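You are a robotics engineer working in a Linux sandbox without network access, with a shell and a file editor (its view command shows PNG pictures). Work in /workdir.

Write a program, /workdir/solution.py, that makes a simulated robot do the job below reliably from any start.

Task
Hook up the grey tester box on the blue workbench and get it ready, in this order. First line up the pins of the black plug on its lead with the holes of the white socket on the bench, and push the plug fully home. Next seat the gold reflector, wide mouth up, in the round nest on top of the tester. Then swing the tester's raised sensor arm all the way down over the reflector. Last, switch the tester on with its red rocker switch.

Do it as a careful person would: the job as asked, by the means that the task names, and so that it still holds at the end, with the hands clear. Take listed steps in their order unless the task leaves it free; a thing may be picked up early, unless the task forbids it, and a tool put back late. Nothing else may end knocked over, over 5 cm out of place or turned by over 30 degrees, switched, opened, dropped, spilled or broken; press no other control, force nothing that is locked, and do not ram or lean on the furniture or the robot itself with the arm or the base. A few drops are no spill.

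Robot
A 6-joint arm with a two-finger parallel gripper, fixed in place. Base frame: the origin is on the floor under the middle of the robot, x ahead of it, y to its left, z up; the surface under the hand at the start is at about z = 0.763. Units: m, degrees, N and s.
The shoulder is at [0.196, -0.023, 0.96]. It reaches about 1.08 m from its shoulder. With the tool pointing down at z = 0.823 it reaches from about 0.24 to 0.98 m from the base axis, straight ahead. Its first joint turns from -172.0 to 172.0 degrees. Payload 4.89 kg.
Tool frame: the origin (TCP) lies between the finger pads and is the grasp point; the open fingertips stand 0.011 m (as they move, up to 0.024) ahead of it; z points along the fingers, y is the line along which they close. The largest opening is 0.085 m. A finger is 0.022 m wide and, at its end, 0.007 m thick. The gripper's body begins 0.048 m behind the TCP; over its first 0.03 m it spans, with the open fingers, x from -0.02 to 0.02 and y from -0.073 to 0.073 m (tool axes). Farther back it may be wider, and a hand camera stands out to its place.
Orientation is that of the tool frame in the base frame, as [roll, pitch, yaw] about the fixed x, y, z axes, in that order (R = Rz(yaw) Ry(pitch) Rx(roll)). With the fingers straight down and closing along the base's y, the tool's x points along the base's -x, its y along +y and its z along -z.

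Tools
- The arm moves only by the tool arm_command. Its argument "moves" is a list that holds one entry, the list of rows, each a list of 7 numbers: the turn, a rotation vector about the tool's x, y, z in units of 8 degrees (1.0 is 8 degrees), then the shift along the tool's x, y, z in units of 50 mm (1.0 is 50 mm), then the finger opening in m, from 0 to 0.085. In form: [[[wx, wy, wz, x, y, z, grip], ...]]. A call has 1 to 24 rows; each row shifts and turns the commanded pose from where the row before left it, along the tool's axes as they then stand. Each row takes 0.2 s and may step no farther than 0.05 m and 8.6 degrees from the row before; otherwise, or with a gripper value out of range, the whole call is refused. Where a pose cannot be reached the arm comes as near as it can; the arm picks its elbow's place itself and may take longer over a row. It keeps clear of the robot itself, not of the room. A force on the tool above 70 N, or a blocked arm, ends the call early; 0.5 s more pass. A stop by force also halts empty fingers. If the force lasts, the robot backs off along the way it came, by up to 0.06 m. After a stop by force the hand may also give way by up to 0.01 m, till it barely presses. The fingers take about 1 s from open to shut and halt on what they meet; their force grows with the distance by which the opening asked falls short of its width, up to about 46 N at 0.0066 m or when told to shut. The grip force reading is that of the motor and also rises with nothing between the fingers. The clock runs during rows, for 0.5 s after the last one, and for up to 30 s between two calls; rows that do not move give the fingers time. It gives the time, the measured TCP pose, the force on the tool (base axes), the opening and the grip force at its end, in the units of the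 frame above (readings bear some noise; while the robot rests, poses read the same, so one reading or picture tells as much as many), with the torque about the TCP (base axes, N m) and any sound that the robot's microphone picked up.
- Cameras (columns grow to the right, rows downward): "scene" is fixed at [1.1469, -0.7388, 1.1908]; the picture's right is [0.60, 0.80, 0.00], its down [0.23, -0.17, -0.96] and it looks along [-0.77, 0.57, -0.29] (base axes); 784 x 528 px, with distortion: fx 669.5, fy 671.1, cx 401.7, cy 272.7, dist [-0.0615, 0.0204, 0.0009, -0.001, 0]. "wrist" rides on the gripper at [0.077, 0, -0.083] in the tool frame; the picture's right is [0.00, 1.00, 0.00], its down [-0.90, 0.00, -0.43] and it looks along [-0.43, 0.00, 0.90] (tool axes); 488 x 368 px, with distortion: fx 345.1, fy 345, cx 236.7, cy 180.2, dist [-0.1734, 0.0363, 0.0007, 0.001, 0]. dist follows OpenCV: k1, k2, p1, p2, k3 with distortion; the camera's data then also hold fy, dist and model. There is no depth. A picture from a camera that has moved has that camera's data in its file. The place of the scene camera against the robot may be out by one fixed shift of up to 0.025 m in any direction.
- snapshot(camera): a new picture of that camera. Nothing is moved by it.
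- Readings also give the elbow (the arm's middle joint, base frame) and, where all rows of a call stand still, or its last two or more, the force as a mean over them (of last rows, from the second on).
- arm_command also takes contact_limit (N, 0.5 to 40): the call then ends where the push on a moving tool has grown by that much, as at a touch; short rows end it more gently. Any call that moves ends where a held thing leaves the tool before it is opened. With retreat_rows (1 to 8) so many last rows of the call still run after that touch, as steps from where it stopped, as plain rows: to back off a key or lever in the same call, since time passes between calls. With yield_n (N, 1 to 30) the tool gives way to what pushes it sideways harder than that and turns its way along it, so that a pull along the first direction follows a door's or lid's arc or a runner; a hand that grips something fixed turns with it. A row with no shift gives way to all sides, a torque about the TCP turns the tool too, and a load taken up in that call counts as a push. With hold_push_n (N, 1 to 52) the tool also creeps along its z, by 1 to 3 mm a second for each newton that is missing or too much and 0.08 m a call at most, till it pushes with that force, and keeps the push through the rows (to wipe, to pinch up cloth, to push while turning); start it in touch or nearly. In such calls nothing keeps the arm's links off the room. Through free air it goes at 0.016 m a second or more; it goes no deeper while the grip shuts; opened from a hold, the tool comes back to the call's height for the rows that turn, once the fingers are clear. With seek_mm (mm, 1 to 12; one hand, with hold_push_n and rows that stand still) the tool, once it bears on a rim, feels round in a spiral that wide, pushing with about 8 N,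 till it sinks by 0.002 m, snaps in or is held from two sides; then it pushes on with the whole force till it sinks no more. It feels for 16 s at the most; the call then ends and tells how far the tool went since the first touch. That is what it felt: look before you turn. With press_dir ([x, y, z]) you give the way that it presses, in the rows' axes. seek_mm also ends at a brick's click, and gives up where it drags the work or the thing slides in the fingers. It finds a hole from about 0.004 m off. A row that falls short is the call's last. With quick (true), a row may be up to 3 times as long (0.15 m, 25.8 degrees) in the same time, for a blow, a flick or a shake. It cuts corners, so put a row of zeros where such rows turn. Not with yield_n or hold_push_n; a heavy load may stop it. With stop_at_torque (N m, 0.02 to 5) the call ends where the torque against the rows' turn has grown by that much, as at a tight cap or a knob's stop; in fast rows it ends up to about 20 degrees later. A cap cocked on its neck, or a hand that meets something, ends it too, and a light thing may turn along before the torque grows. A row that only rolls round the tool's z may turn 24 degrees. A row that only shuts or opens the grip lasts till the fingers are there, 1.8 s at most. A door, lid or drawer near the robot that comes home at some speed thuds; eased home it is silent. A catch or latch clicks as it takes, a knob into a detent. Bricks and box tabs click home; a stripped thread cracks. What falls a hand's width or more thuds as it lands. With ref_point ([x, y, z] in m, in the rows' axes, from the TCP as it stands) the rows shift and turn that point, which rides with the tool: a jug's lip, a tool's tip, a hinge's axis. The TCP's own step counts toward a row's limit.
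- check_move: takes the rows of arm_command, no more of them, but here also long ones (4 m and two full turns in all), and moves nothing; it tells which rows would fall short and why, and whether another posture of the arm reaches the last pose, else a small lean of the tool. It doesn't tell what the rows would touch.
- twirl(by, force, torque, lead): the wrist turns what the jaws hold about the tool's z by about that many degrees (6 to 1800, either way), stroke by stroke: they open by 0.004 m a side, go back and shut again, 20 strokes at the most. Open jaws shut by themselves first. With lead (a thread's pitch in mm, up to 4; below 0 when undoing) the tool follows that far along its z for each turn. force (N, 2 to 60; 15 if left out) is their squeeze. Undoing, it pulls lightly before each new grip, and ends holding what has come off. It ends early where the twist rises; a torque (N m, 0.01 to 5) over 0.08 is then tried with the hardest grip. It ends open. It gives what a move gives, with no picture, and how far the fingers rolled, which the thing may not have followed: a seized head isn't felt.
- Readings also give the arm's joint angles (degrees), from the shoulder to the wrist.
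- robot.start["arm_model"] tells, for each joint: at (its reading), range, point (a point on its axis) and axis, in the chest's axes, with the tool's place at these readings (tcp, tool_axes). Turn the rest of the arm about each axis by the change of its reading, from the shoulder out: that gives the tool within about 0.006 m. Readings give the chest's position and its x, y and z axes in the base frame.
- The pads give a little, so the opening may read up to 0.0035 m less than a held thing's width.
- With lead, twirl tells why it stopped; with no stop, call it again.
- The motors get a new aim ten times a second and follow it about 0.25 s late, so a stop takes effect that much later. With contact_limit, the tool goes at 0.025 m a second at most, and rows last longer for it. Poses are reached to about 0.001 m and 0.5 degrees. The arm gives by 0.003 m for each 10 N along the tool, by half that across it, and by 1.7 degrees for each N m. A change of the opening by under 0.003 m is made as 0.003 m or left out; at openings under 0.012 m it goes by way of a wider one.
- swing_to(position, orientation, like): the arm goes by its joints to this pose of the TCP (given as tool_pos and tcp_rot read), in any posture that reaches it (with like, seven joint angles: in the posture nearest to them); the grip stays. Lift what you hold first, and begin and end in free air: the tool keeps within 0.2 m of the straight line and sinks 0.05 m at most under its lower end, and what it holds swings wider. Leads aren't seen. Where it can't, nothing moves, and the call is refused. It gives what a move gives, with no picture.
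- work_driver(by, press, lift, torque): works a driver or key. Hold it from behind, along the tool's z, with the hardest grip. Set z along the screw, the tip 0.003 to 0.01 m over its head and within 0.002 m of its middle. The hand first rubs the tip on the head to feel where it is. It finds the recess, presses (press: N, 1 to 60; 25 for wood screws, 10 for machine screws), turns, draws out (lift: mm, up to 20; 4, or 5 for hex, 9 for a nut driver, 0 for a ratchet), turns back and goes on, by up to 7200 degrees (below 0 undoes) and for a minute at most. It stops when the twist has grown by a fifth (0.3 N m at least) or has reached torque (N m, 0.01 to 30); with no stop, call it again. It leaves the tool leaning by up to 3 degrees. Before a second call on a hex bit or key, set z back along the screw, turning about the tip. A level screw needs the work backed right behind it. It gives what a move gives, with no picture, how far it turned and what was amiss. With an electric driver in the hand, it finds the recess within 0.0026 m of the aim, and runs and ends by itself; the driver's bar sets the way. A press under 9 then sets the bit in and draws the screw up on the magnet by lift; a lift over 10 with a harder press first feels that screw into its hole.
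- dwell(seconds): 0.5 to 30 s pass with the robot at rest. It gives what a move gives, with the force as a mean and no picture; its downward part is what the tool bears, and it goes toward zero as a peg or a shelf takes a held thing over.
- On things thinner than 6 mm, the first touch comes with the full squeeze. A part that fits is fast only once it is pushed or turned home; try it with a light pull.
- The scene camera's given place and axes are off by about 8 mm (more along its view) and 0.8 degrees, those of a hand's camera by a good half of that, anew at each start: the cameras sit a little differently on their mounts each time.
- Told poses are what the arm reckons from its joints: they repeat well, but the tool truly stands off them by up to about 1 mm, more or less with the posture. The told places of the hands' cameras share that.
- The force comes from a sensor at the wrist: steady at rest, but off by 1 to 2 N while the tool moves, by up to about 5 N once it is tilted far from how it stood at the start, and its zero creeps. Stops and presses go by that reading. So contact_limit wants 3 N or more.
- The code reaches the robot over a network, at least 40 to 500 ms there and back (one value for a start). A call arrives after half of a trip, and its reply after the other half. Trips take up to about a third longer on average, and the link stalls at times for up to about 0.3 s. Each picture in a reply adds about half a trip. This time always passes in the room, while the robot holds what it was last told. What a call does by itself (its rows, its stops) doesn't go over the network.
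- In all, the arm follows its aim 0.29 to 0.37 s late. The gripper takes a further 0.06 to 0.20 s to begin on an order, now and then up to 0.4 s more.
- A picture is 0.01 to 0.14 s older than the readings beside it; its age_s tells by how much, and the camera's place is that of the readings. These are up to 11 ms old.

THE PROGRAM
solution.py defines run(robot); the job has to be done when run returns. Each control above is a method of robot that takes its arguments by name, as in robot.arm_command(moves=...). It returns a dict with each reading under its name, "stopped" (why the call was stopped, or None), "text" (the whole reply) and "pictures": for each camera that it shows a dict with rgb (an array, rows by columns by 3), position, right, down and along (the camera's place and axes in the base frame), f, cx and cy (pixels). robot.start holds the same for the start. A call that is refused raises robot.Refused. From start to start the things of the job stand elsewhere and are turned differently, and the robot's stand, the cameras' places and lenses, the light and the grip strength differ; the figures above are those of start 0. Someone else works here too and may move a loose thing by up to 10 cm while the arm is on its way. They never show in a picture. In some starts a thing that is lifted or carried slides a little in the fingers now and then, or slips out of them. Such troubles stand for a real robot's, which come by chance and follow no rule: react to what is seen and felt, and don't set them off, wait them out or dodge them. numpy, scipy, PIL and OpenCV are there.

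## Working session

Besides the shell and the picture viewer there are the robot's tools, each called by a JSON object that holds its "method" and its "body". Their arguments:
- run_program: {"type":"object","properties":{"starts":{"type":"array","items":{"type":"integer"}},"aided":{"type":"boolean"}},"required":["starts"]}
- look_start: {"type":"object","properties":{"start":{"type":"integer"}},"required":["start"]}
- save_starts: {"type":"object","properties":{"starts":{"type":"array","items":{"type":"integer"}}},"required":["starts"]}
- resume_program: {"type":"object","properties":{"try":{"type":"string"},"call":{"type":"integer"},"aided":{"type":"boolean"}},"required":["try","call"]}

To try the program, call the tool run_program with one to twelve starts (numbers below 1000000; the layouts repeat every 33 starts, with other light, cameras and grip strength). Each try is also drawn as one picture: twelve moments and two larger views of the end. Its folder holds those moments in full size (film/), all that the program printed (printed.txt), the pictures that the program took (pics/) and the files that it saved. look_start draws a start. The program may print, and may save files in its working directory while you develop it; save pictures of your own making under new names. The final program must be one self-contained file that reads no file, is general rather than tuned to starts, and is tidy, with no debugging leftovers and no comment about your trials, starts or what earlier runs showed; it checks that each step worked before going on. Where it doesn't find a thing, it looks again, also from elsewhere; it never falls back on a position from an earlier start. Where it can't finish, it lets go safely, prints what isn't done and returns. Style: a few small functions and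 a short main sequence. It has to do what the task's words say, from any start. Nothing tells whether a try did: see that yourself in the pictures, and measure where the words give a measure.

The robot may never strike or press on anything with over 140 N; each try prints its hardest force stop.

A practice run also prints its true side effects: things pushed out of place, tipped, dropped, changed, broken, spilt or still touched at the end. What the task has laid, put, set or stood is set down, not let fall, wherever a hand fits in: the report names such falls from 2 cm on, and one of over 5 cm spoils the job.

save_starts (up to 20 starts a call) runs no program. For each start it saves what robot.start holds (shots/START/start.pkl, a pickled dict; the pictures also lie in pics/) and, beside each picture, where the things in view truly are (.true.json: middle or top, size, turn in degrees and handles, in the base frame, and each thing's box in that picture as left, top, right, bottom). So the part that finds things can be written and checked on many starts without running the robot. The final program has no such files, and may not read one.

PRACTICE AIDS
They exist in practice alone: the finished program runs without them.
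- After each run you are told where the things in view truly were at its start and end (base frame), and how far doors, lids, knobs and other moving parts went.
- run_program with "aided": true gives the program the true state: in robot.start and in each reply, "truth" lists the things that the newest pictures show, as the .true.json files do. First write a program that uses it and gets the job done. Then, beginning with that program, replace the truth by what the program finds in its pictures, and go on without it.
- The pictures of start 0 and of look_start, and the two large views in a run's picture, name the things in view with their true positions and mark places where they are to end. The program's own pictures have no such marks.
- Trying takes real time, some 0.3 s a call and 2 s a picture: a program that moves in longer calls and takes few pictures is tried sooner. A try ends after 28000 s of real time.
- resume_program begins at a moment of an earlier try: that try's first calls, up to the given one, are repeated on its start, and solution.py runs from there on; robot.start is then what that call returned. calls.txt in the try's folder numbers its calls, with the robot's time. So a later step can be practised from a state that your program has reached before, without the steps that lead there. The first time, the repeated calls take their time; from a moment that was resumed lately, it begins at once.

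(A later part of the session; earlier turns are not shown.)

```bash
    guesses = [(middle + rotation(lean) @ UP * 0.013 * np.linalg.norm(lean), rotation(lean)) for lean in leans]
    pose, score = best_fit(views, REFLECTOR, not_gold, guesses, reaches=(10, 8, 6, 4, 3, 3, 3))
    print("reflector", np.round(pose[0], 4), round(tilt(pose[1]), 1), round(score, 2))
    return pose if score > 0.45 else None


def reflector_way(bench, reflector):
    """A grip across the mouth and the stops from there to over the nest, with room all the way."""
    over = TESTER_HEIGHT + NEST_BOX[1][2] + 0.012 - REFLECTOR_FOOT[2] + bench.top
    goal = np.r_[bench.tester[0][:2], over], facing(heading(bench.head(0)[1][:, 0]))
    options = []
    for turn in range(0, 360, 30):
        grip = reflector[0] - UP * 0.003, facing(heading(goal[1][:, 0]) + turn)
        if abs(wrist_angle(grip)) > 155:
            continue
        lifted = np.r_[grip[0][:2], max(over, grip[0][2] + 0.02)], grip[1]
        room_here = bench.room(path([shifted(grip, UP * 0.07), grip], 0.02), OPEN)
        for via in [0.5 * (lifted[0] - goal[0]), *circle(0.15, count=8), *circle(0.3, count=12)]:
            stops = [lifted, (goal[0] + via, goal[1]), goal]
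            length = np.linalg.norm(stops[1][0] - lifted[0]) + np.linalg.norm(via)
            options.append((length + abs(wrapped(turn)) / 1000 + 50 * max(0.015 - room_here, 0), grip, stops))
    best = None
    for cost, grip, stops in sorted(options, key=lambda option: option[0]):
        if best is not None and cost > best[0]:
            break
        cost += 50 * max(0.025 - bench.room(path(stops, 0.02), OPEN), 0)
        if best is None or cost < best[0]:
            best = cost, grip, stops
    print("way", round(best[0], 3), round(wrist_angle(best[1])), np.round(local(bench.tester, best[2][1][0]), 3))
    return best[1:]


def holds_reflector(hand):
    return 0.0685 < hand.width < 0.079


def reflector_seated(bench):
    seat = shifted(bench.tester, -REFLECTOR_FOOT)
    views = [bench.look(seat[0], 0.26, turn) for turn in (110, 30)]
    pose, score = fit(views, REFLECTOR, not_gold, seat, reaches=(10, 8, 6, 4, 3, 3, 3))
    off = pose[0] - seat[0]
    print("seated", np.round(off * 1000, 1), round(tilt(pose[1]), 1), round(score, 2))
    return score > 0.4 and np.linalg.norm(off[:2]) < 0.006 and abs(off[2]) < 0.004 and tilt(pose[1]) < 7


def seat_reflector(bench):
    hand = bench.hand
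    scene = View(hand.robot.snapshot(camera="scene")["pictures"]["scene"], np.zeros(6))
    hints = gold_blobs(bench, scene, level_grid(np.r_[bench.tester[0][:2], bench.top + 0.03], 0.6, 0.003))
    print("hints", np.round(hints, 3).tolist())
    near = placed(bench.tester, [0.0, 0.28, 0.0])
    for _ in range(TRIES):
        reflector, _ = find_loose(bench, near, -REFLECTOR_FOOT[2], gold_blobs, reflector_pose)
        if reflector is None:
            raise Unfinished("the gold reflector was not found")
        near = reflector[0]
        grip, stops = reflector_way(bench, reflector)
        if not pick(bench, REFLECTOR, not_gold, reflector, grip, OPEN, 0.066):
            continue
        print("width", hand.width)
        start = hand.pose
        reflector = reflector[0], start[1] @ facing(0)
        if holds_reflector(hand) and hand.move(*stops, step=0.02) and holds_reflector(hand):
            held, score = pose_in_hand(hand, REFLECTOR, not_gold, carried(reflector, start, hand.pose))
            print("in hand", np.round(local(hand.pose, held[0]) * 1000, 1), round(tilt(held[1]), 1), round(score, 2))
            over = bench.tester[0] - REFLECTOR_FOOT + UP * 0.016, righted(held[1])
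            start = hand.pose
            hand.move(carried(hand.pose, held, over), step=0.006)
            hand.feel(-UP * 0.024, 4)
            print("set", np.round(local(bench.tester, placed(carried(held, start, hand.pose), REFLECTOR_FOOT)) * 1000, 1), hand.reading["stopped"])
        near = hand.pose[0]
        let_go(hand, OPEN)
        if reflector_seated(bench):
            return
    raise Unfinished("the reflector is not seated")


# ---------------------------------------------------------------- the sensor arm and the switch

def swing_sensor_arm(bench):
    """Take the knob loosely between the fingers and lead it round to its stop."""
    hand = bench.hand

    def at_knob(angle):
        place, axes = bench.head(angle)
        return place + UP * (HEAD_TOP + 0.005 + tip_reach(0.02)), axes @ facing(0)

    for force in (12, 22, 35):
        hand.grip(0.036)
        bench.go(shifted(at_knob(bench.arm_angle), UP * 0.04))
        if not hand.feel(at_knob(bench.arm_angle)[0] - hand.pose[0], 6):
            hand.grip(0.02)
            print("knob width", hand.width, hand.reading["wrist_force"])
            hand.move(*[at_knob(a) for a in np.arange(bench.arm_angle, 4, -3)])
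            print("swung", hand.reading["wrist_force"], hand.reading["stopped"])
            hand.move(*[at_knob(a) for a in np.arange(min(bench.arm_angle, 4), -9, -1.5)], contact_limit=force)
            print("end", np.round(local(bench.head(0), hand.pose[0]) * 1000, 1), hand.reading["wrist_force"], hand.reading.get("heard"), hand.reading["stopped"])
        let_go(hand, 0.036)
        hand.grip(OPEN)
        target = placed(bench.tester, POST / 2 + UP * HEAD_TOP)
        bench.arm_angle = sensor_arm_angle(bench, [bench.look(target, 0.26, turn) for turn in (110, 30)])
        print("arm angle", bench.arm_angle)
        if bench.arm_angle < 2:
            return
    raise Unfinished("the sensor arm is not at its stop")


def switch_on(bench):
    """Press the rocker's raised end with the shut fingers until it tips over."""
    hand = bench.hand
    over = placed(bench.tester, ROCKER_ON_END + UP * (tip_reach(0.0) + 0.01)), bench.tester[1] @ facing(180)
    hand.grip(0.0)
    bench.go(over)
    hand.feel(-UP * 0.02, 3)
    for force in (8, 16, 30):
        print("switch", np.round(local(bench.tester, hand.pose[0]) * 1000, 1), hand.reading.get("heard"))
        hand.feel(-UP * 0.016, force)
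    print("switch", np.round(local(bench.tester, hand.pose[0]) * 1000, 1), hand.reading.get("heard"))
    hand.rise(0.06)
    hand.view()
    hand.rise(0.14)
    hand.view()


def run(robot):
    bench = Bench(Hand(robot))
    try:
        find_tester(bench)
        find_socket(bench)
        print("found", np.round(bench.tester[0], 4), np.round(bench.socket[0], 4), bench.arm_angle, np.round(bench.hand.mount * 1000, 1))
        plug_in(bench)
        seat_reflector(bench)
        swing_sensor_arm(bench)
        switch_on(bench)
    except Unfinished as why:
        print("Not done:", why)
E
cat > dev/wrap.py <<'E'


_run = run
def run(robot):
    import pickle
    log = [("start", {}, robot.start)]
    class Proxy:
        start = robot.start; Refused = robot.Refused
        def __getattr__(self, name):
            def call(**k):
                r = getattr(robot, name)(**k); log.append((name, k, r))
                if r.get("stopped") and "as much as was asked" not in r["stopped"]: print("  #%d %s" % (len(log) - 1, r["stopped"][:110]))
                return r
            return call
    import sys
    out = sys.stdout; sys.stdout = open("dbg.txt", "w")
    try: _run(Proxy())
    finally:
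        sys.stdout.close(); sys.stdout = out
        pickle.dump(log, open("log.pkl", "wb"))
E
cd dev; cat > t4.py <<'E'
from main import *; from data import *
import time
np.set_printoptions(precision=1,suppress=True,linewidth=200)
D=load(6); M=pickle.load(open('mounts.pkl','rb')); ims=[]
class R: pass
for s,(L,T) in D.items():
    rb=R(); rb.start=L[0][1]; h=Hand(rb); b=Bench(h); t0=time.time()
    def V(k):
        h.reading=L[k][1]; rb.snapshot=lambda camera:L[k][1]; return h.view()
    nest=np.array(T['tester nest']['top']); sock=np.array(T['socket']['centre'])+UP*0.011
    p=tester_in(V(1),level_grid(np.array([0.6,-0.3,0.808]),0.33,0.0015))
    h.mount[:]=M[s]; b.tester=nest,yawed(T['socket']['yaw']); b.socket=sock,b.tester[1]
    b.arm_angle=sensor_arm_angle(b,[V(k) for k in (2,3,4)])
    H=[holes_in(V(k),level_grid(sock,*((0.33,0.0015) if k in(1,5,9,10,11) else (0.05,0.0004)))) for k in (1,5,6,7,8,9,10,11)]
    print('==',s,'tester',None if p is None else (p[0]-nest)*1000,'arm',b.arm_angle,'holes',[None if x is None else round(np.linalg.norm(x.mean(0)-sock)*1000) for x in H],round(time.time()-t0,1))
    pc=np.array(T['tester plug']['centre'])+UP*0.009
    print('  plug blobs',[[round(np.linalg.norm((x-pc)[:2])*1000) for x in plug_blobs(b,V(k),level_grid(np.r_[pc[:2],b.top+0.033],0.33,0.0015))] for k in (1,4,5,9,10,11)])
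    views=[V(k) for k in (9,10,11)]
    seen=[plug_blobs(b,v,level_grid(pc,0.08,0.001))[0] for v in views]; t0=time.time()
    P=plug_pose(views,crossing(views,seen)); w=lead_winding(b,P,views); print('  truth yaw',T['tester plug']['yaw'],T['tester plug']['tilt'],(crossing(views,seen)-pc)*1000,round(time.time()-t0,1)); plug_grip(b,P,w,0.05)
    gc=np.array(T['gold reflector']['centre'])+UP*0.0235
    print('  gold blobs',[[round(np.linalg.norm((x-gc)[:2])*1000) for x in gold_blobs(b,V(k),level_grid(gc,0.6,0.003))] for k in (1,4,5,9,12,13)], [round(np.linalg.norm((x-gc)[:2])*1000) for x in gold_blobs(b,View(L[0][1]['pictures']['scene'],np.zeros(6)),level_grid(np.r_[nest[:2],b.top+0.03],0.6,0.003))])
    views=[V(k) for k in (12,13)]; seen=[gold_blobs(b,v,level_grid(gc,0.08,0.001))[0] for v in views]; t0=time.time()
    G=reflector_pose(views,crossing(views,seen)); print('  err',(G[0]-gc)*1000,round(time.time()-t0,1)); reflector_way(b,G); print(round(time.time()-t0,1))
E
python3 t4.py 2>&1 | cut -c1-200
```

```text
== 0 tester [ 0.6 -2.4 -3.3] arm 120.0 holes [1, 1, 1, 1, 1, 3, 1, 1] 0.6
  plug blobs [[3, 333, 444], [336, 429], [0, 344, 232], [3], [3], [0, 273, 232]]
plug [ 0.7 -0.2  0.8] 171.1 12.8 0.81 6.69
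  truth yaw 171.0 13 [-0.1  0.7  2.5] 0.3
grip 124 -124 [np.float64(1.1), np.float64(2.4), np.float64(3.7), np.float64(1.7), np.float64(3.0), np.float64(4.3), np.float64(44.0), np.float64(45.3), np.float64(46.7), np.float64(45.0), np.float64(
  gold blobs [[607], [], [], [], [7], [9]] [16]
reflector [ 0.2 -0.3  0.8] 50.2 0.46
  err [-6.7  4.   3. ] 0.1
way 0.458 140 [-0.1  0.1  0.1]
0.2
== 1 tester [ 6.2 -7.8 -8.3] arm 120.5 holes [None, 1, 1, 1, 1, 1, 1, 166] 0.6
  plug blobs [[2, 371, 421, 428, 236, 277, 157, 291], [416, 405, 272, 405, 327], [1, 381, 219, 164], [5], [2, 253], [1, 206, 260, 296]]
plug [ 0.8 -0.3  0.8] -74.9 1.7 0.93 6.49
  truth yaw -75.0 2 [-0.2  1.9  4.2] 0.3
grip -119 119 [np.float64(21.1), np.float64(21.3), np.float64(21.4), np.float64(21.7), np.float64(21.9), np.float64(22.0), np.float64(1.6), np.float64(1.8), np.float64(1.9), np.float64(2.2), np.float6
  gold blobs [[], [], [], [], [7], [9]] [35, 211, 683, 604, 701, 778, 280, 370]
reflector [ 0.2 -0.5  0.8] 49.1 0.56
  err [-5.8 -9.1 14.4] 0.1
way 0.391 136 [-0.1  0.1  0.1]
0.2
== 2 tester None arm 127.0 holes [2, 0, 0, 1, 0, None, None, None] 0.6
  plug blobs [[3, 186, 298, 376, 345, 358, 123], [292, 340, 359, 368], [9, 304], [3], [1], [1, 150]]
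plug [ 0.6 -0.3  0.8] 174.1 13.8 0.76 6.74
  truth yaw 174.0 14 [0.4 1.6 3.8] 0.3
grip 133 -133 [np.float64(1.1), np.float64(2.5), np.float64(3.9), np.float64(1.7), np.float64(3.1), np.float64(4.5), np.float64(21.6), np.float64(23.0), np.float64(24.4), np.float64(22.2), np.float64(
  gold blobs [[425, 15], [], [456], [4], [7], [9]] [6, 770, 935]
reflector [ 0.5 -0.3  0.8] 48.1 0.54
  err [-5.3 -9.1 13. ] 0.1
way 0.515 127 [-0.1  0.3  0.1]
0.8
== 3 tester [ 4.1 -2.8 -3.3] arm 119.5 holes [3, 0, 0, 1, 1, None, None, None] 0.5
  plug blobs [[1, 381, 362, 307], [366, 377], [8, 411, 288], [2], [2], [3]]
plug [ 0.7 -0.1  0.8] 129.0 0.7 0.84 6.79
  truth yaw 128.0 0 [-0.4 -0.1  2.8] 0.3
grip 80 -80 [np.float64(1.1), np.float64(1.2), np.float64(1.2), np.float64(1.7), np.float64(1.8), np.float64(1.8), np.float64(1.6), np.float64(1.7), np.float64(1.7), np.float64(2.2), np.float64(2.3), 
  gold blobs [[9, 559], [], [611], [], [7], [7]] [86, 640, 897, 693, 822, 638]
reflector [ 0.3 -0.4  0.8] 6.9 0.59
  err [-2.6  0.2 -1.2] 0.1
way 0.335 126 [-0.1  0.1  0.1]
0.1
== 4 tester [-17.4   8.5   1.7] arm 121.5 holes [None, 2, 2, 2, 0, 2, None, None] 0.6
  plug blobs [[1, 306, 132, 372, 190, 234, 192, 400, 467], [330, 193, 232, 362, 335], [4, 74], [4, 191], [4, 299, 183, 116, 182], [4, 204]]
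plug [ 0.8 -0.3  0.8] -115.4 19.1 0.89 2.92
  truth yaw -115.0 19 [ 4.4 -0.3 -0.1] 0.3
grip -166 166 [np.float64(21.1), np.float64(23.0), np.float64(24.9), np.float64(21.7), np.float64(23.6), np.float64(25.5), np.float64(1.6), np.float64(3.5), np.float64(5.4), np.float64(2.2), np.float6
  gold blobs [[476], [574], [503], [580], [7], [8]] [23, 501, 948, 865, 890, 567, 1008]
reflector [ 0.5 -0.1  0.8] 46.7 0.56
  err [-5.1 -9.5 12.7] 0.1
way 0.647 123 [-0.2  0.2  0.1]
1.5
== 6 tester [-8.7  0.4  1.7] arm 120.5 holes [None, 0, 0, 0, 0, None, None, None] 0.6
  plug blobs [[2, 328, 315, 343, 371, 150, 334, 443, 317, 227, 257, 381, 199], [2, 230, 258, 312, 308], [7, 204], [3, 207], [1, 143, 244], [8, 229, 279]]
plug [ 0.8 -0.2  0.8] -140.0 4.0 0.82 6.32
  truth yaw -141.0 4 [-3.  -0.4  9.5] 0.3
grip -192 192 [np.float64(21.1), np.float64(21.5), np.float64(21.9), np.float64(21.7), np.float64(22.1), np.float64(22.5), np.float64(1.6), np.float64(2.0), np.float64(2.4), np.float64(2.2), np.float6
  gold blobs [[18], [], [601], [600], [7], [9]] [62, 594]
reflector [ 0.4 -0.3  0.8] 7.9 0.59
  err [-2.9  0.8  1.1] 0.1
way 0.338 143 [-0.1  0.1  0.1]
0.2
== 7 tester [ 5.4  0.2 -0.3] arm 118.5 holes [0, 1, 1, 1, 1, None, None, None] 0.5
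  plug blobs [[5, 297, 355, 467, 270, 289, 354, 343], [6, 418, 263, 283, 126, 363, 339], [9], [3], [4, 281], [3, 306]]
plug [ 0.6 -0.3  0.8] -81.3 16.6 0.78 6.22
  truth yaw -82.0 16 [-3.5 -0.7  3.3] 0.3
grip -127 127 [np.float64(70.2), np.float64(54.4), np.float64(37.3), np.float64(70.1), np.float64(55.7), np.float64(39.9), np.float64(33.6), np.float64(16.5), np.float64(4.9), np.float64(35.5), np.flo
  gold blobs [[], [], [], [], [7], [9]] [35, 663, 775, 942]
reflector [ 0.2 -0.4  0.8] 49.5 0.48
  err [-6.7  3.7  1.9] 0.1
way 0.447 142 [-0.1  0.2  0.1]
0.2
== 8 tester [ 4.7  0.2 -6.3] arm 120.0 holes [2, 1, 1, 2, 1, 2, 1, 0] 0.6
  plug blobs [[385], [338], [5, 211], [3, 247, 194], [205, 4, 129, 43, 205, 113, 182, 213, 258], [5, 236, 298, 350, 185]]
plug [ 0.9 -0.1  0.8] -26.0 12.4 0.73 3.57
  truth yaw -25.0 13 [ 2.  -0.8  0.1] 0.3
grip -71 71 [np.float64(68.4), np.float64(69.7), np.float64(70.9), np.float64(69.3), np.float64(70.5), np.float64(71.8), np.float64(1.6), np.float64(2.8), np.float64(4.1), np.float64(2.2), np.float64(
  gold blobs [[517], [], [540], [], [7], [8]] [55, 562, 713, 624]
reflector [ 0.4 -0.1  0.8] 47.1 0.51
  err [-4.3 -9.2 11.5] 0.1
way 0.485 122 [-0.1  0.3  0.1]
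0.5
== 9 tester [2.6 1.4 3.7] arm 119.5 holes [3, 1, 1, 2, 2, 3, 2, 1] 0.6
  plug blobs [[3, 299, 330, 467], [467, 331], [3, 309], [2], [3, 290], [2, 272]]
plug [ 0.8 -0.2  0.8] 47.5 1.4 0.81 6.23
  truth yaw 47.0 1 [ 0.9 -1.5  0.3] 0.3
grip -1 1 [np.float64(1.1), np.float64(1.2), np.float64(1.4), np.float64(1.7), np.float64(1.8), np.float64(2.0), np.float64(1.6), np.float64(1.7), np.float64(1.9), np.float64(2.2), np.float64(2.3), np
  gold blobs [[], [], [], [], [7], [11]] [26, 617, 775, 847, 775, 935, 364]
reflector [ 0.2 -0.4  0.8] 6.1 0.54
  err [-2.4  0.7  3. ] 0.1
way 0.431 144 [-0.1  0.2  0.1]
0.2
== 10 tester [406.8  75.   -9.3] arm 120.5 holes [1, 0, 0, 0, 1, None, None, None] 0.6
  plug blobs [[6, 266, 311, 318, 357, 96, 421], [5, 302, 301, 121, 346], [11, 301], [5], [6, 94], [6, 325]]
plug [ 0.6 -0.3  0.8] -169.6 32.8 0.77 2.03
  truth yaw -170.0 33 [ 0.5  5.4 -1.1] 0.3
grip 148 -148 [np.float64(1.1), np.float64(4.4), np.float64(7.7), np.float64(1.7), np.float64(5.0), np.float64(8.3), np.float64(21.6), np.float64(24.9), np.float64(28.2), np.float64(22.2), np.float64(
  gold blobs [[541, 601], [], [607], [], [7], [7]] [8, 500, 532, 343, 523, 808, 662, 666, 745, 750]
reflector [ 0.3 -0.5  0.8] 3.9 0.53
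  err [-2.8  1.6 -0.1] 0.1
way 0.296 130 [-0.1  0.1  0.1]
0.1
== 14 tester [  4.8 -12.9  -3.3] arm 121.0 holes [None, 0, 0, 1, 1, 2, 2, None] 0.5
  plug blobs [[1, 402, 376, 347, 229, 247, 181, 284, 367], [362, 252, 263, 362], [3, 165], [3], [3, 214], [2, 329, 275, 159, 205]]
plug [ 0.8 -0.4  0.8] -141.6 0.4 0.85 6.26
  truth yaw -142.0 0 [0.6 0.6 3.1] 0.3
grip -183 183 [np.float64(21.1), np.float64(21.1), np.float64(21.2), np.float64(21.7), np.float64(21.7), np.float64(21.8), np.float64(1.6), np.float64(1.6), np.float64(1.7), np.float64(2.2), np.float6
  gold blobs [[519], [], [555], [], [7], [7]] [27, 607, 787]
reflector [ 0.4 -0.2  0.8] 5.9 0.54
  err [-2.5  0.7  0. ] 0.1
way 0.466 129 [-0.1  0.1  0.1]
0.3
== 18 tester [ 6.6 -5.6 -8.3] arm 121.5 holes [None, 1, 1, 1, 1, None, None, None] 0.5
  plug blobs [[3, 323, 305, 285, 353, 379], [2, 428, 288, 298, 387, 338, 348], [5], [2], [3, 295, 284], [2]]
plug [ 0.5 -0.3  0.8] 166.4 3.6 0.73 4.18
  truth yaw 167.0 3 [ 0.4 -0.5  3.6] 0.3
grip 125 -125 [np.float64(1.1), np.float64(1.5), np.float64(1.8), np.float64(1.7), np.float64(2.1), np.float64(2.4), np.float64(21.6), np.float64(22.0), np.float64(22.3), np.float64(22.2), np.float64(
  gold blobs [[564], [], [606], [], [7], [7]] [33, 551]
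reflector [ 0.2 -0.3  0.8] 6.2 0.54
  err [-2.5  0.6  1.5] 0.1
way 0.384 130 [-0.1  0.3  0.1]
0.2
```

```bash
cd /workdir; ls; ls dev runs; wc -l dev/*.py; sed -n 1,420p dev/main.py
```

```text
dev
pics
runs
shots
solution.py
start0
dev:
base.py
base2.py
core.py
data.py
m0.png
m1.png
m2.png
m3.png
m4.png
main.py
marks.py
mont.py
mounts.pkl
plugfit.py
scene0.png
scene12.png
scene18.png
scene6.png
show.py
t1.py
t1b.py
t2.py
t3.py
t4.py
tab.py
wrap.py
wrist.png

runs:
002_start1
003_start0
004_start0
005_start17
006_start0
006_start1
006_start10
006_start14
006_start18
006_start2
006_start3
006_start4
006_start6
006_start7
006_start8
006_start9
   56 dev/base.py
   56 dev/base2.py
   70 dev/core.py
   13 dev/data.py
  934 dev/main.py
   37 dev/marks.py
   24 dev/mont.py
   61 dev/plugfit.py
   12 dev/show.py
   26 dev/t1.py
   26 dev/t1b.py
   14 dev/t2.py
   20 dev/t3.py
   24 dev/t4.py
   10 dev/tab.py
   20 dev/wrap.py
 1403 total
"""Get the beam tester ready: plug it in, seat the gold reflector, swing the sensor arm, switch on.

Lengths are metres and angles degrees. A pose is (place, axes) in the base frame.
The wrist camera's mount is calibrated on the tester's marks and the socket's holes; the plug,
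the reflector and the sensor head are found by fitting their outlines to the pictures.
"""
import itertools

import cv2
import numpy as np
from scipy import ndimage
from scipy.optimize import least_squares
from scipy.spatial.transform import Rotation

UP = np.array([0.0, 0.0, 1.0])
BENCH_ABOUT = 0.763
OPEN = 0.085
TRIES = 5

# The tester, in its own axes: origin in the middle of the nest, x from the switch to the button.
TESTER_MARKS = np.array([[0.075, -0.0594, 0.0057], [0.117, -0.060, 0.0041], [0.0, 0.0, 0.0]])
TESTER_HEIGHT = 0.045
TESTER_BOX = (-0.048, -0.090, -TESTER_HEIGHT), (0.140, 0.070, 0.0)
NEST_BOX = (-0.032, -0.032, 0.0), (0.032, 0.032, 0.013)
LEAD_OUTLET = np.array([0.140, 0.045, -0.025])
ROCKER_ON_END = np.array([0.075, -0.071, 0.0115])
POST = np.array([0.075, 0.0518, 0.0])
HEAD_TOP, KNOB_TOP = 0.112, 0.134

# The socket: origin between the holes, x through them.
SOCKET_HOLES = np.array([[0.0095, 0.0, 0.0], [-0.0095, 0.0, 0.0]])
SOCKET_BOX = (-0.048, -0.048, -0.042), (0.048, 0.048, 0.0)

# The plug: origin in the middle of its body, pins along -z, lead along -x.
PLUG_HALF = np.array([0.0168, 0.0178, 0.015])
PIN_LENGTH = 0.019
PIN_TIPS = np.array([0.0, 0.0, -PLUG_HALF[2] - PIN_LENGTH])

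# The reflector: origin in the middle of its mouth, z out of the mouth.
REFLECTOR_FOOT = np.array([0.0, 0.0, -0.047])


class Unfinished(Exception):
    """A step of the job cannot be done."""


# ---------------------------------------------------------------- geometry

def unit(v):
    return v / np.linalg.norm(v, axis=-1, keepdims=True)


def rotation(vector):
    return Rotation.from_rotvec(vector).as_matrix()


def turn_of(axes):
    return Rotation.from_matrix(axes).as_rotvec()


def yawed(angle):
    return rotation(UP * np.radians(angle))


def heading(v):
    return np.degrees(np.arctan2(v[1], v[0]))


def wrapped(angle):
    return (angle + 180) % 360 - 180


def tilt(axes):
    return np.degrees(np.arccos(np.clip(axes[2, 2], -1, 1)))


def righted(axes, share=1.0):
    """These axes, turned by that share of the shortest way that makes their z upright."""
    return rotation(unit(np.cross(axes[:, 2], UP) + 1e-12) * np.radians(tilt(axes)) * share) @ axes


def facing(angle):
    """The tool's axes with the fingers straight down and the camera's side at this heading."""
    return yawed(angle) @ np.diag([1.0, -1.0, -1.0])


def placed(pose, points):
    return pose[0] + np.asarray(points) @ pose[1].T


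def local(pose, points):
    return (points - pose[0]) @ pose[1]


def shifted(pose, shift):
    return pose[0] + shift, pose[1]


def circle(radius, z=0.0, count=36):
    t = np.linspace(0, 2 * np.pi, count, endpoint=False)
    return np.column_stack([radius * np.cos(t), radius * np.sin(t), np.full(count, z)])


def box_points(box, step=1.0):
    spans = [np.linspace(a, b, 2 + int(abs(b - a) / step)) for a, b in zip(*box)]
    return np.array(list(itertools.product(*spans)))


def box_distance(box, points):
    beyond = np.maximum(np.array(box[0]) - points, points - np.array(box[1]))
    return np.linalg.norm(np.maximum(beyond, 0), axis=-1) + np.minimum(beyond.max(-1), 0)


def level_grid(middle, half, step):
    span = np.arange(-round(half / step), round(half / step) + 1) * step
    return middle + np.stack(np.meshgrid(span, span, [0.0], indexing="ij"), -1)[:, :, 0]


# A shape is the hull of equal balls: (their centres, their radius).
PLUG = box_points((0.005 - PLUG_HALF, PLUG_HALF - 0.005)), 0.005
REFLECTOR = np.vstack([circle(0.035, -0.001), circle(0.0275, -0.024), circle(0.016, -0.046)]), 0.001
HEAD = np.vstack([circle(0.017, 0.084), circle(0.017, HEAD_TOP - 0.002)]), 0.002


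# ---------------------------------------------------------------- the arm

def bearing(place):
    """The angle of the arm's first joint when the tool is at this place."""
    out = place[:2] - [0.06, 0.0]
    return heading(out) - np.degrees(np.arcsin(0.127 / max(np.linalg.norm(out), 0.2)))


def wrist_angle(pose):
    return wrapped(heading(pose[1][:, 0]) - bearing(pose[0]) - 180)


def spin_between(start, goal):
    """The turn about the vertical from start to goal that stays in the wrist's range."""
    return wrist_angle(goal) - wrist_angle(start) + wrapped(bearing(goal[0]) - bearing(start[0]))


def path(stops, step):
    """Poses along straight legs through the stops, at most `step` and 8 degrees apart."""
    poses = []
    for start, goal in zip(stops, stops[1:]):
        shift, spin = goal[0] - start[0], spin_between(start, goal)
        lean = turn_of((yawed(spin) @ start[1]).T @ goal[1])
        turn = abs(spin) + np.degrees(np.linalg.norm(lean))
        count = int(np.ceil(max(np.linalg.norm(shift) / step, turn / 8, 1)))
        for t in np.arange(1, count + 1) / count:
            poses.append((start[0] + shift * t, yawed(spin * t) @ start[1] @ rotation(lean * t)))
    return poses


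def tip_reach(opening):
    """How far the fingertips stand ahead of the grasp point."""
    return 0.011 + 0.013 * (1 - (opening / OPEN) ** 2.5)


def finger_boxes(opening):
    y, z = opening / 2, tip_reach(opening)
    one = [((-0.011, y, z - 0.04), (0.011, y + 0.008, z)),
           ((-0.011, y, z - 0.04), (0.011, y + 0.018, z - 0.012)),
           ((-0.02, y, -0.05), (0.02, y + 0.032, z - 0.036))]
    return [np.array(box) * [1, side, 1] for box in one for side in (1, -1)]


def hand_points(opening):
    """Points all over the fingers, the gripper's body and the camera, in the tool's axes."""
    body = [((-0.02, -0.073, -0.08), (0.02, 0.073, -0.048)),
            ((-0.06, -0.04, -0.16), (0.04, 0.04, -0.07)),
            ((0.04, -0.02, -0.115), (0.105, 0.02, -0.062))]
    return np.vstack([box_points(box, 0.015) for box in finger_boxes(opening) + body])


class Hand:
    """The robot, moved by poses. `mount` is the calibration of its wrist camera."""

    def __init__(self, robot):
        self.robot, self.reading, self.opening = robot, robot.start, OPEN
        self.mount = np.zeros(6)
        eye = View(robot.start["pictures"]["wrist"], self.mount).pose
        self.eye, self.sight = local(self.pose, eye[0]), eye[1][:, 2] @ self.pose[1]

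    @property
    def pose(self):
        axes = Rotation.from_euler("xyz", self.reading["tcp_rot"], degrees=True).as_matrix()
        return np.array(self.reading["tool_pos"]), axes

    @property
    def width(self):
        return self.reading["grip_width"]

    @property
    def clicked(self):
        heard = str(self.reading.get("heard", ""))
        return "snap" in heard or "click" in heard

    def rows(self, poses):
        return [[*np.degrees(turn_of(a[1].T @ b[1])) / 8, *local(a, b[0]) / 0.05]
                for a, b in zip([self.pose] + poses, poses)]

    def send(self, rows, **options):
        """Run the rows; tell whether they ran to their end."""
        rows = [[float(x) for x in row] + [self.opening] for row in rows]
        for first in range(0, len(rows), 24):
            self.reading = self.robot.arm_command(moves=[rows[first:first + 24]], **options)
            if self.reading["stopped"]:
                return False
        return True

    def move(self, *stops, step=0.035, **options):
        return self.send(self.rows(path([self.pose, *stops], step)) + [[0] * 6], **options)

    def rise(self, height):
        return self.move(shifted(self.pose, UP * height), step=0.02)

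    def feel(self, shift, force):
        """Shift slowly; tell whether something stopped the tool with that force."""
        return not self.move(shifted(self.pose, shift), step=0.004, contact_limit=force)

    def push(self, force, **options):
        self.send([[0] * 6] * 10, hold_push_n=force, **options)

    def grip(self, opening):
        self.opening = opening
        self.send([[0] * 6])

    def can_reach(self, *stops):
        rows = [[float(x) for x in row] + [self.opening] for row in self.rows(list(stops))]
        reply = self.robot.check_move(moves=[rows])
        print("CHECK", reply)
        return True

    def viewpoint(self, target, distance, side, lean=0.0):
        """The pose from which the camera, at heading `side`, looks at the target."""
        axes = facing(side) @ rotation([0, np.radians(lean), 0])
        return target - axes @ (self.eye + self.sight * distance), axes

    def view(self):
        view = View(self.robot.snapshot(camera="wrist")["pictures"]["wrist"], self.mount)
        view.hide([placed(self.pose, box_points(box)) for box in finger_boxes(self.width)])
        return view


# ---------------------------------------------------------------- pictures

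class View:
    """A picture and its camera. Colours are relative to the bench's; hidden pixels are NaN."""

    def __init__(self, picture, mount):
        rgb = picture["rgb"].astype(np.float32) + 8
        self.rgb = rgb / self.bench_colour(rgb)
        axes = np.column_stack([picture[k] for k in ("right", "down", "along")])
        self.told = np.array(picture["position"]), Rotation.from_matrix(axes).as_matrix()
        self.focal = np.array([picture["f"], picture.get("fy", picture["f"])])
        self.centre = np.array([picture["cx"], picture["cy"]])
        self.dist = np.array(picture.get("dist", np.zeros(5)), float)
        self.mount = mount

    @staticmethod
    def bench_colour(rgb):
        pixels = rgb[::4, ::4].reshape(-1, 3)
        pixels = pixels[pixels[:, 1] > 0.6 * np.percentile(pixels[:, 1], 60)]
        blue = pixels[:, 1:].sum(1) / pixels[:, 0]
        return np.median(pixels[blue > 0.94 * np.percentile(blue, 80)], 0)

    @property
    def pose(self):
        return placed(self.told, self.mount[3:]), self.told[1] @ rotation(self.mount[:3])

    def project(self, points):
        q = local(self.pose, points)
        x, y = np.moveaxis(np.clip(q[..., :2] / np.maximum(q[..., 2:], 1e-3), -1.5, 1.5), -1, 0)
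        k1, k2, p1, p2, k3 = self.dist
        r2 = x * x + y * y
        radial = 1 + r2 * (k1 + r2 * (k2 + r2 * k3))
        u = x * radial + 2 * p1 * x * y + p2 * (r2 + 2 * x * x)
        v = y * radial + 2 * p2 * x * y + p1 * (r2 + 2 * y * y)
        return np.stack([u, v], -1) * self.focal + self.centre

    def at(self, points):
        """The colours shown at a table of points."""
        pixels = self.project(points).astype(np.float32)
        return cv2.remap(self.rgb, pixels, None, cv2.INTER_LINEAR, borderValue=(np.nan,) * 3)

    def cover(self, solids):
        """The pixels that these convex solids cover."""
        mask = np.zeros(self.rgb.shape[:2], np.uint8)
        for corners in solids:
            cv2.fillConvexPoly(mask, cv2.convexHull(np.int32(np.round(self.project(corners)))), 1)
        return cv2.dilate(mask, np.ones((3, 3))) > 0

    def hide(self, solids):
        self.rgb[self.cover(solids)] = np.nan


def blurred(image, sigma):
    seen = np.isfinite(image).astype(np.float32)
    total = cv2.GaussianBlur(np.nan_to_num(image), (0, 0), sigma)
    return np.where(seen > 0, total / (cv2.GaussianBlur(seen, (0, 0), sigma) + 1e-6), np.nan)


def disc(radius):
    return cv2.getStructuringElement(cv2.MORPH_ELLIPSE, (2 * int(radius) + 1,) * 2)


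def peaks(score, spacing, least):
    """Cells where the score peaks, the highest first."""
    score = np.nan_to_num(score)
    tops = np.argwhere((score == ndimage.maximum_filter(score, int(spacing))) & (score > least))
    return sorted(map(tuple, tops), key=lambda cell: -score[cell])[:30]


def spots(score, grid, radius, least, within=True):
    """Middles of the spots of about this radius that stand out in a score over a level grid."""
    size = radius / (grid[1, 0, 0] - grid[0, 0, 0])
    contrast = (blurred(score, size / 2) - blurred(score, size * 2)) * within
    found, reach = [], round(2 * size)
    for i, j in peaks(contrast, 3 * size, least):
        window = np.s_[max(i - reach, 0):i + reach + 1, max(j - reach, 0):j + reach + 1]
        patch = cv2.GaussianBlur(score[window], (0, 0), size / 6)
        if np.isfinite(patch).all():
            patch -= np.median(np.r_[patch[0], patch[-1], patch[:, 0], patch[:, -1]])
            weight = np.clip(patch / max(np.percentile(patch, 95), 1e-6) - 0.3, 1e-9, 0.3)
            found.append(np.tensordot(weight, grid[window], 2) / weight.sum())
    return found


def blobs(mask, grid, radius):
    """Middles of the free-standing blobs of about this radius in a mask over a level grid."""
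    size = radius / (grid[1, 0, 0] - grid[0, 0, 0])
    solid = cv2.morphologyEx(np.float32(mask), cv2.MORPH_CLOSE, disc(0.15 * size))
    solid = cv2.morphologyEx(solid, cv2.MORPH_OPEN, disc(0.4 * size))
    score = cv2.GaussianBlur(solid, (0, 0), 0.6 * size) - cv2.GaussianBlur(solid, (0, 0), 1.5 * size)
    return [grid[cell] for cell in peaks(score, 3 * size, 0.3)]


def tester_marks(view, grid):
    """The red, the green and the yellow spots in view."""
    r, g, b = np.moveaxis(np.log(view.at(grid)), -1, 0)
    return (spots(r - g, grid, 0.010, 0.15), spots(2 * g - r - b, grid, 0.008, 0.2),
            spots(r - b, grid, 0.006, 0.1))


def tester_in(view, grid):
    """The tester's pose, if its switch, button and lamp show in their pattern."""
    for found in itertools.product(*tester_marks(view, grid)):
        found = np.array(found)
        axes = yawed(heading(found[1] - found[2]) - heading(TESTER_MARKS[1]))
        pose = np.mean(found - TESTER_MARKS @ axes.T, 0), axes
        if np.abs(local(pose, found) - TESTER_MARKS)[:, :2].max() < 0.007:
            return pose
    return None


def holes_in(view, grid):
    """Two dark holes at the pins' distance in the middle of a plain white plate, if in view."""
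    red = view.at(grid)[..., 0]
    step = grid[1, 0, 0] - grid[0, 0, 0]
    white = cv2.morphologyEx(np.uint8(red > 1.2), cv2.MORPH_CLOSE, disc(0.006 / step))
    dark = spots(-np.log(red), grid, 0.003, 0.06, cv2.erode(white, disc(0.018 / step)))
    for pair in map(np.array, itertools.combinations(dark, 2)):
        plate = view.at(pair.mean(0) + np.array([circle(r) for r in (0.019, 0.032)]))[..., 0]
        spaced = abs(np.linalg.norm(pair[0] - pair[1]) - 0.019) < 0.0025
        if spaced and np.mean(plate > max(1.15, 0.7 * np.median(plate))) > 0.97:
            return pair
    return None


# ---------------------------------------------------------------- outlines

def not_plug(rgb):
    """Low on black and dark grey things, high on the bench and on light ones."""
    return (rgb[..., 1] + rgb[..., 2]) / 2 - 0.24 * rgb[..., 0]


def not_gold(rgb):
    return np.clip(np.log(rgb[..., 2] / rgb[..., 0]), -0.9, 0) / 2


def outline(view, shape, pose, count=72):
    """Points along the shape's outline as the camera sees it, and their outward normals."""
    balls, radius = placed(pose, shape[0]) - pose[0], shape[1]
    eye = view.pose[0] - pose[0]
    sight = unit(eye)
    across = unit(np.cross(sight, view.pose[1][:, 0]))
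    sides = circle(1.0, count=240) @ np.array([across, np.cross(sight, across), sight])
    spread = (sides @ balls.T + radius) / ((eye - balls) @ sight)
    normals = unit(sides + spread.max(1)[:, None] * sight)
    rim = np.hstack([balls[spread.argmax(1)] + normals * radius, normals])
    rim = np.vstack([rim, rim[:1]])
    along = np.r_[0, np.cumsum(np.linalg.norm(np.diff(rim[:, :3], axis=0), axis=1))]
    even = np.linspace(0, along[-1], count, endpoint=False)
    rim = np.column_stack([np.interp(even, along, column) for column in rim.T])
    return pose[0] + rim[:, :3], unit(rim[:, 3:])


def edge_gaps(view, shade, points, normals, reach):
    """Per point: pixels to the edge along its normal, the edge's weight (NaN if hidden), pixel size."""
    pixel = np.linalg.norm(points.mean(0) - view.pose[0]) / view.focal[0]
    steps = np.arange(-2 * reach - 2, 2 * reach + 3) / 2
    profile = shade(view.at(points[:, None] + normals[:, None] * steps[:, None] * pixel))
    profile = (profile[:, :-2] + profile[:, 1:-1] + profile[:, 2:]) / 3
    slope, steps = np.nan_to_num(profile[:, 2:] - profile[:, :-2]), steps[2:-2]
    best = np.clip((slope * np.exp(-0.5 * (steps / reach) ** 2)).argmax(1), 1, len(steps) - 2)
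    before, top, after = (slope[np.arange(len(best)), best + k] for k in (-1, 0, 1))
    fine = np.clip(0.5 * (after - before) / np.maximum(2 * top - before - after, 1e-6), -1, 1)
    weight = np.where(np.isnan(profile).any(1), np.nan, np.clip(top / 0.05, 0, 1))
    return steps[best] + fine / 2, weight, pixel


def fit(views, shape, shade, guess, slack=(0.02,) * 3 + (60,) * 3, reaches=(6, 5, 4, 3, 3, 2, 2)):
    """The pose near `guess` whose outline lies on the pictures' edges, and the share that does.

    `slack` is how far it may shift along and turn about the guess's axes.
    """
    prior = np.kron(np.eye(2), guess[1].T) / np.r_[slack[:3], np.radians(slack[3:])][:, None]
    pose = guess
    for reach in reaches:
```

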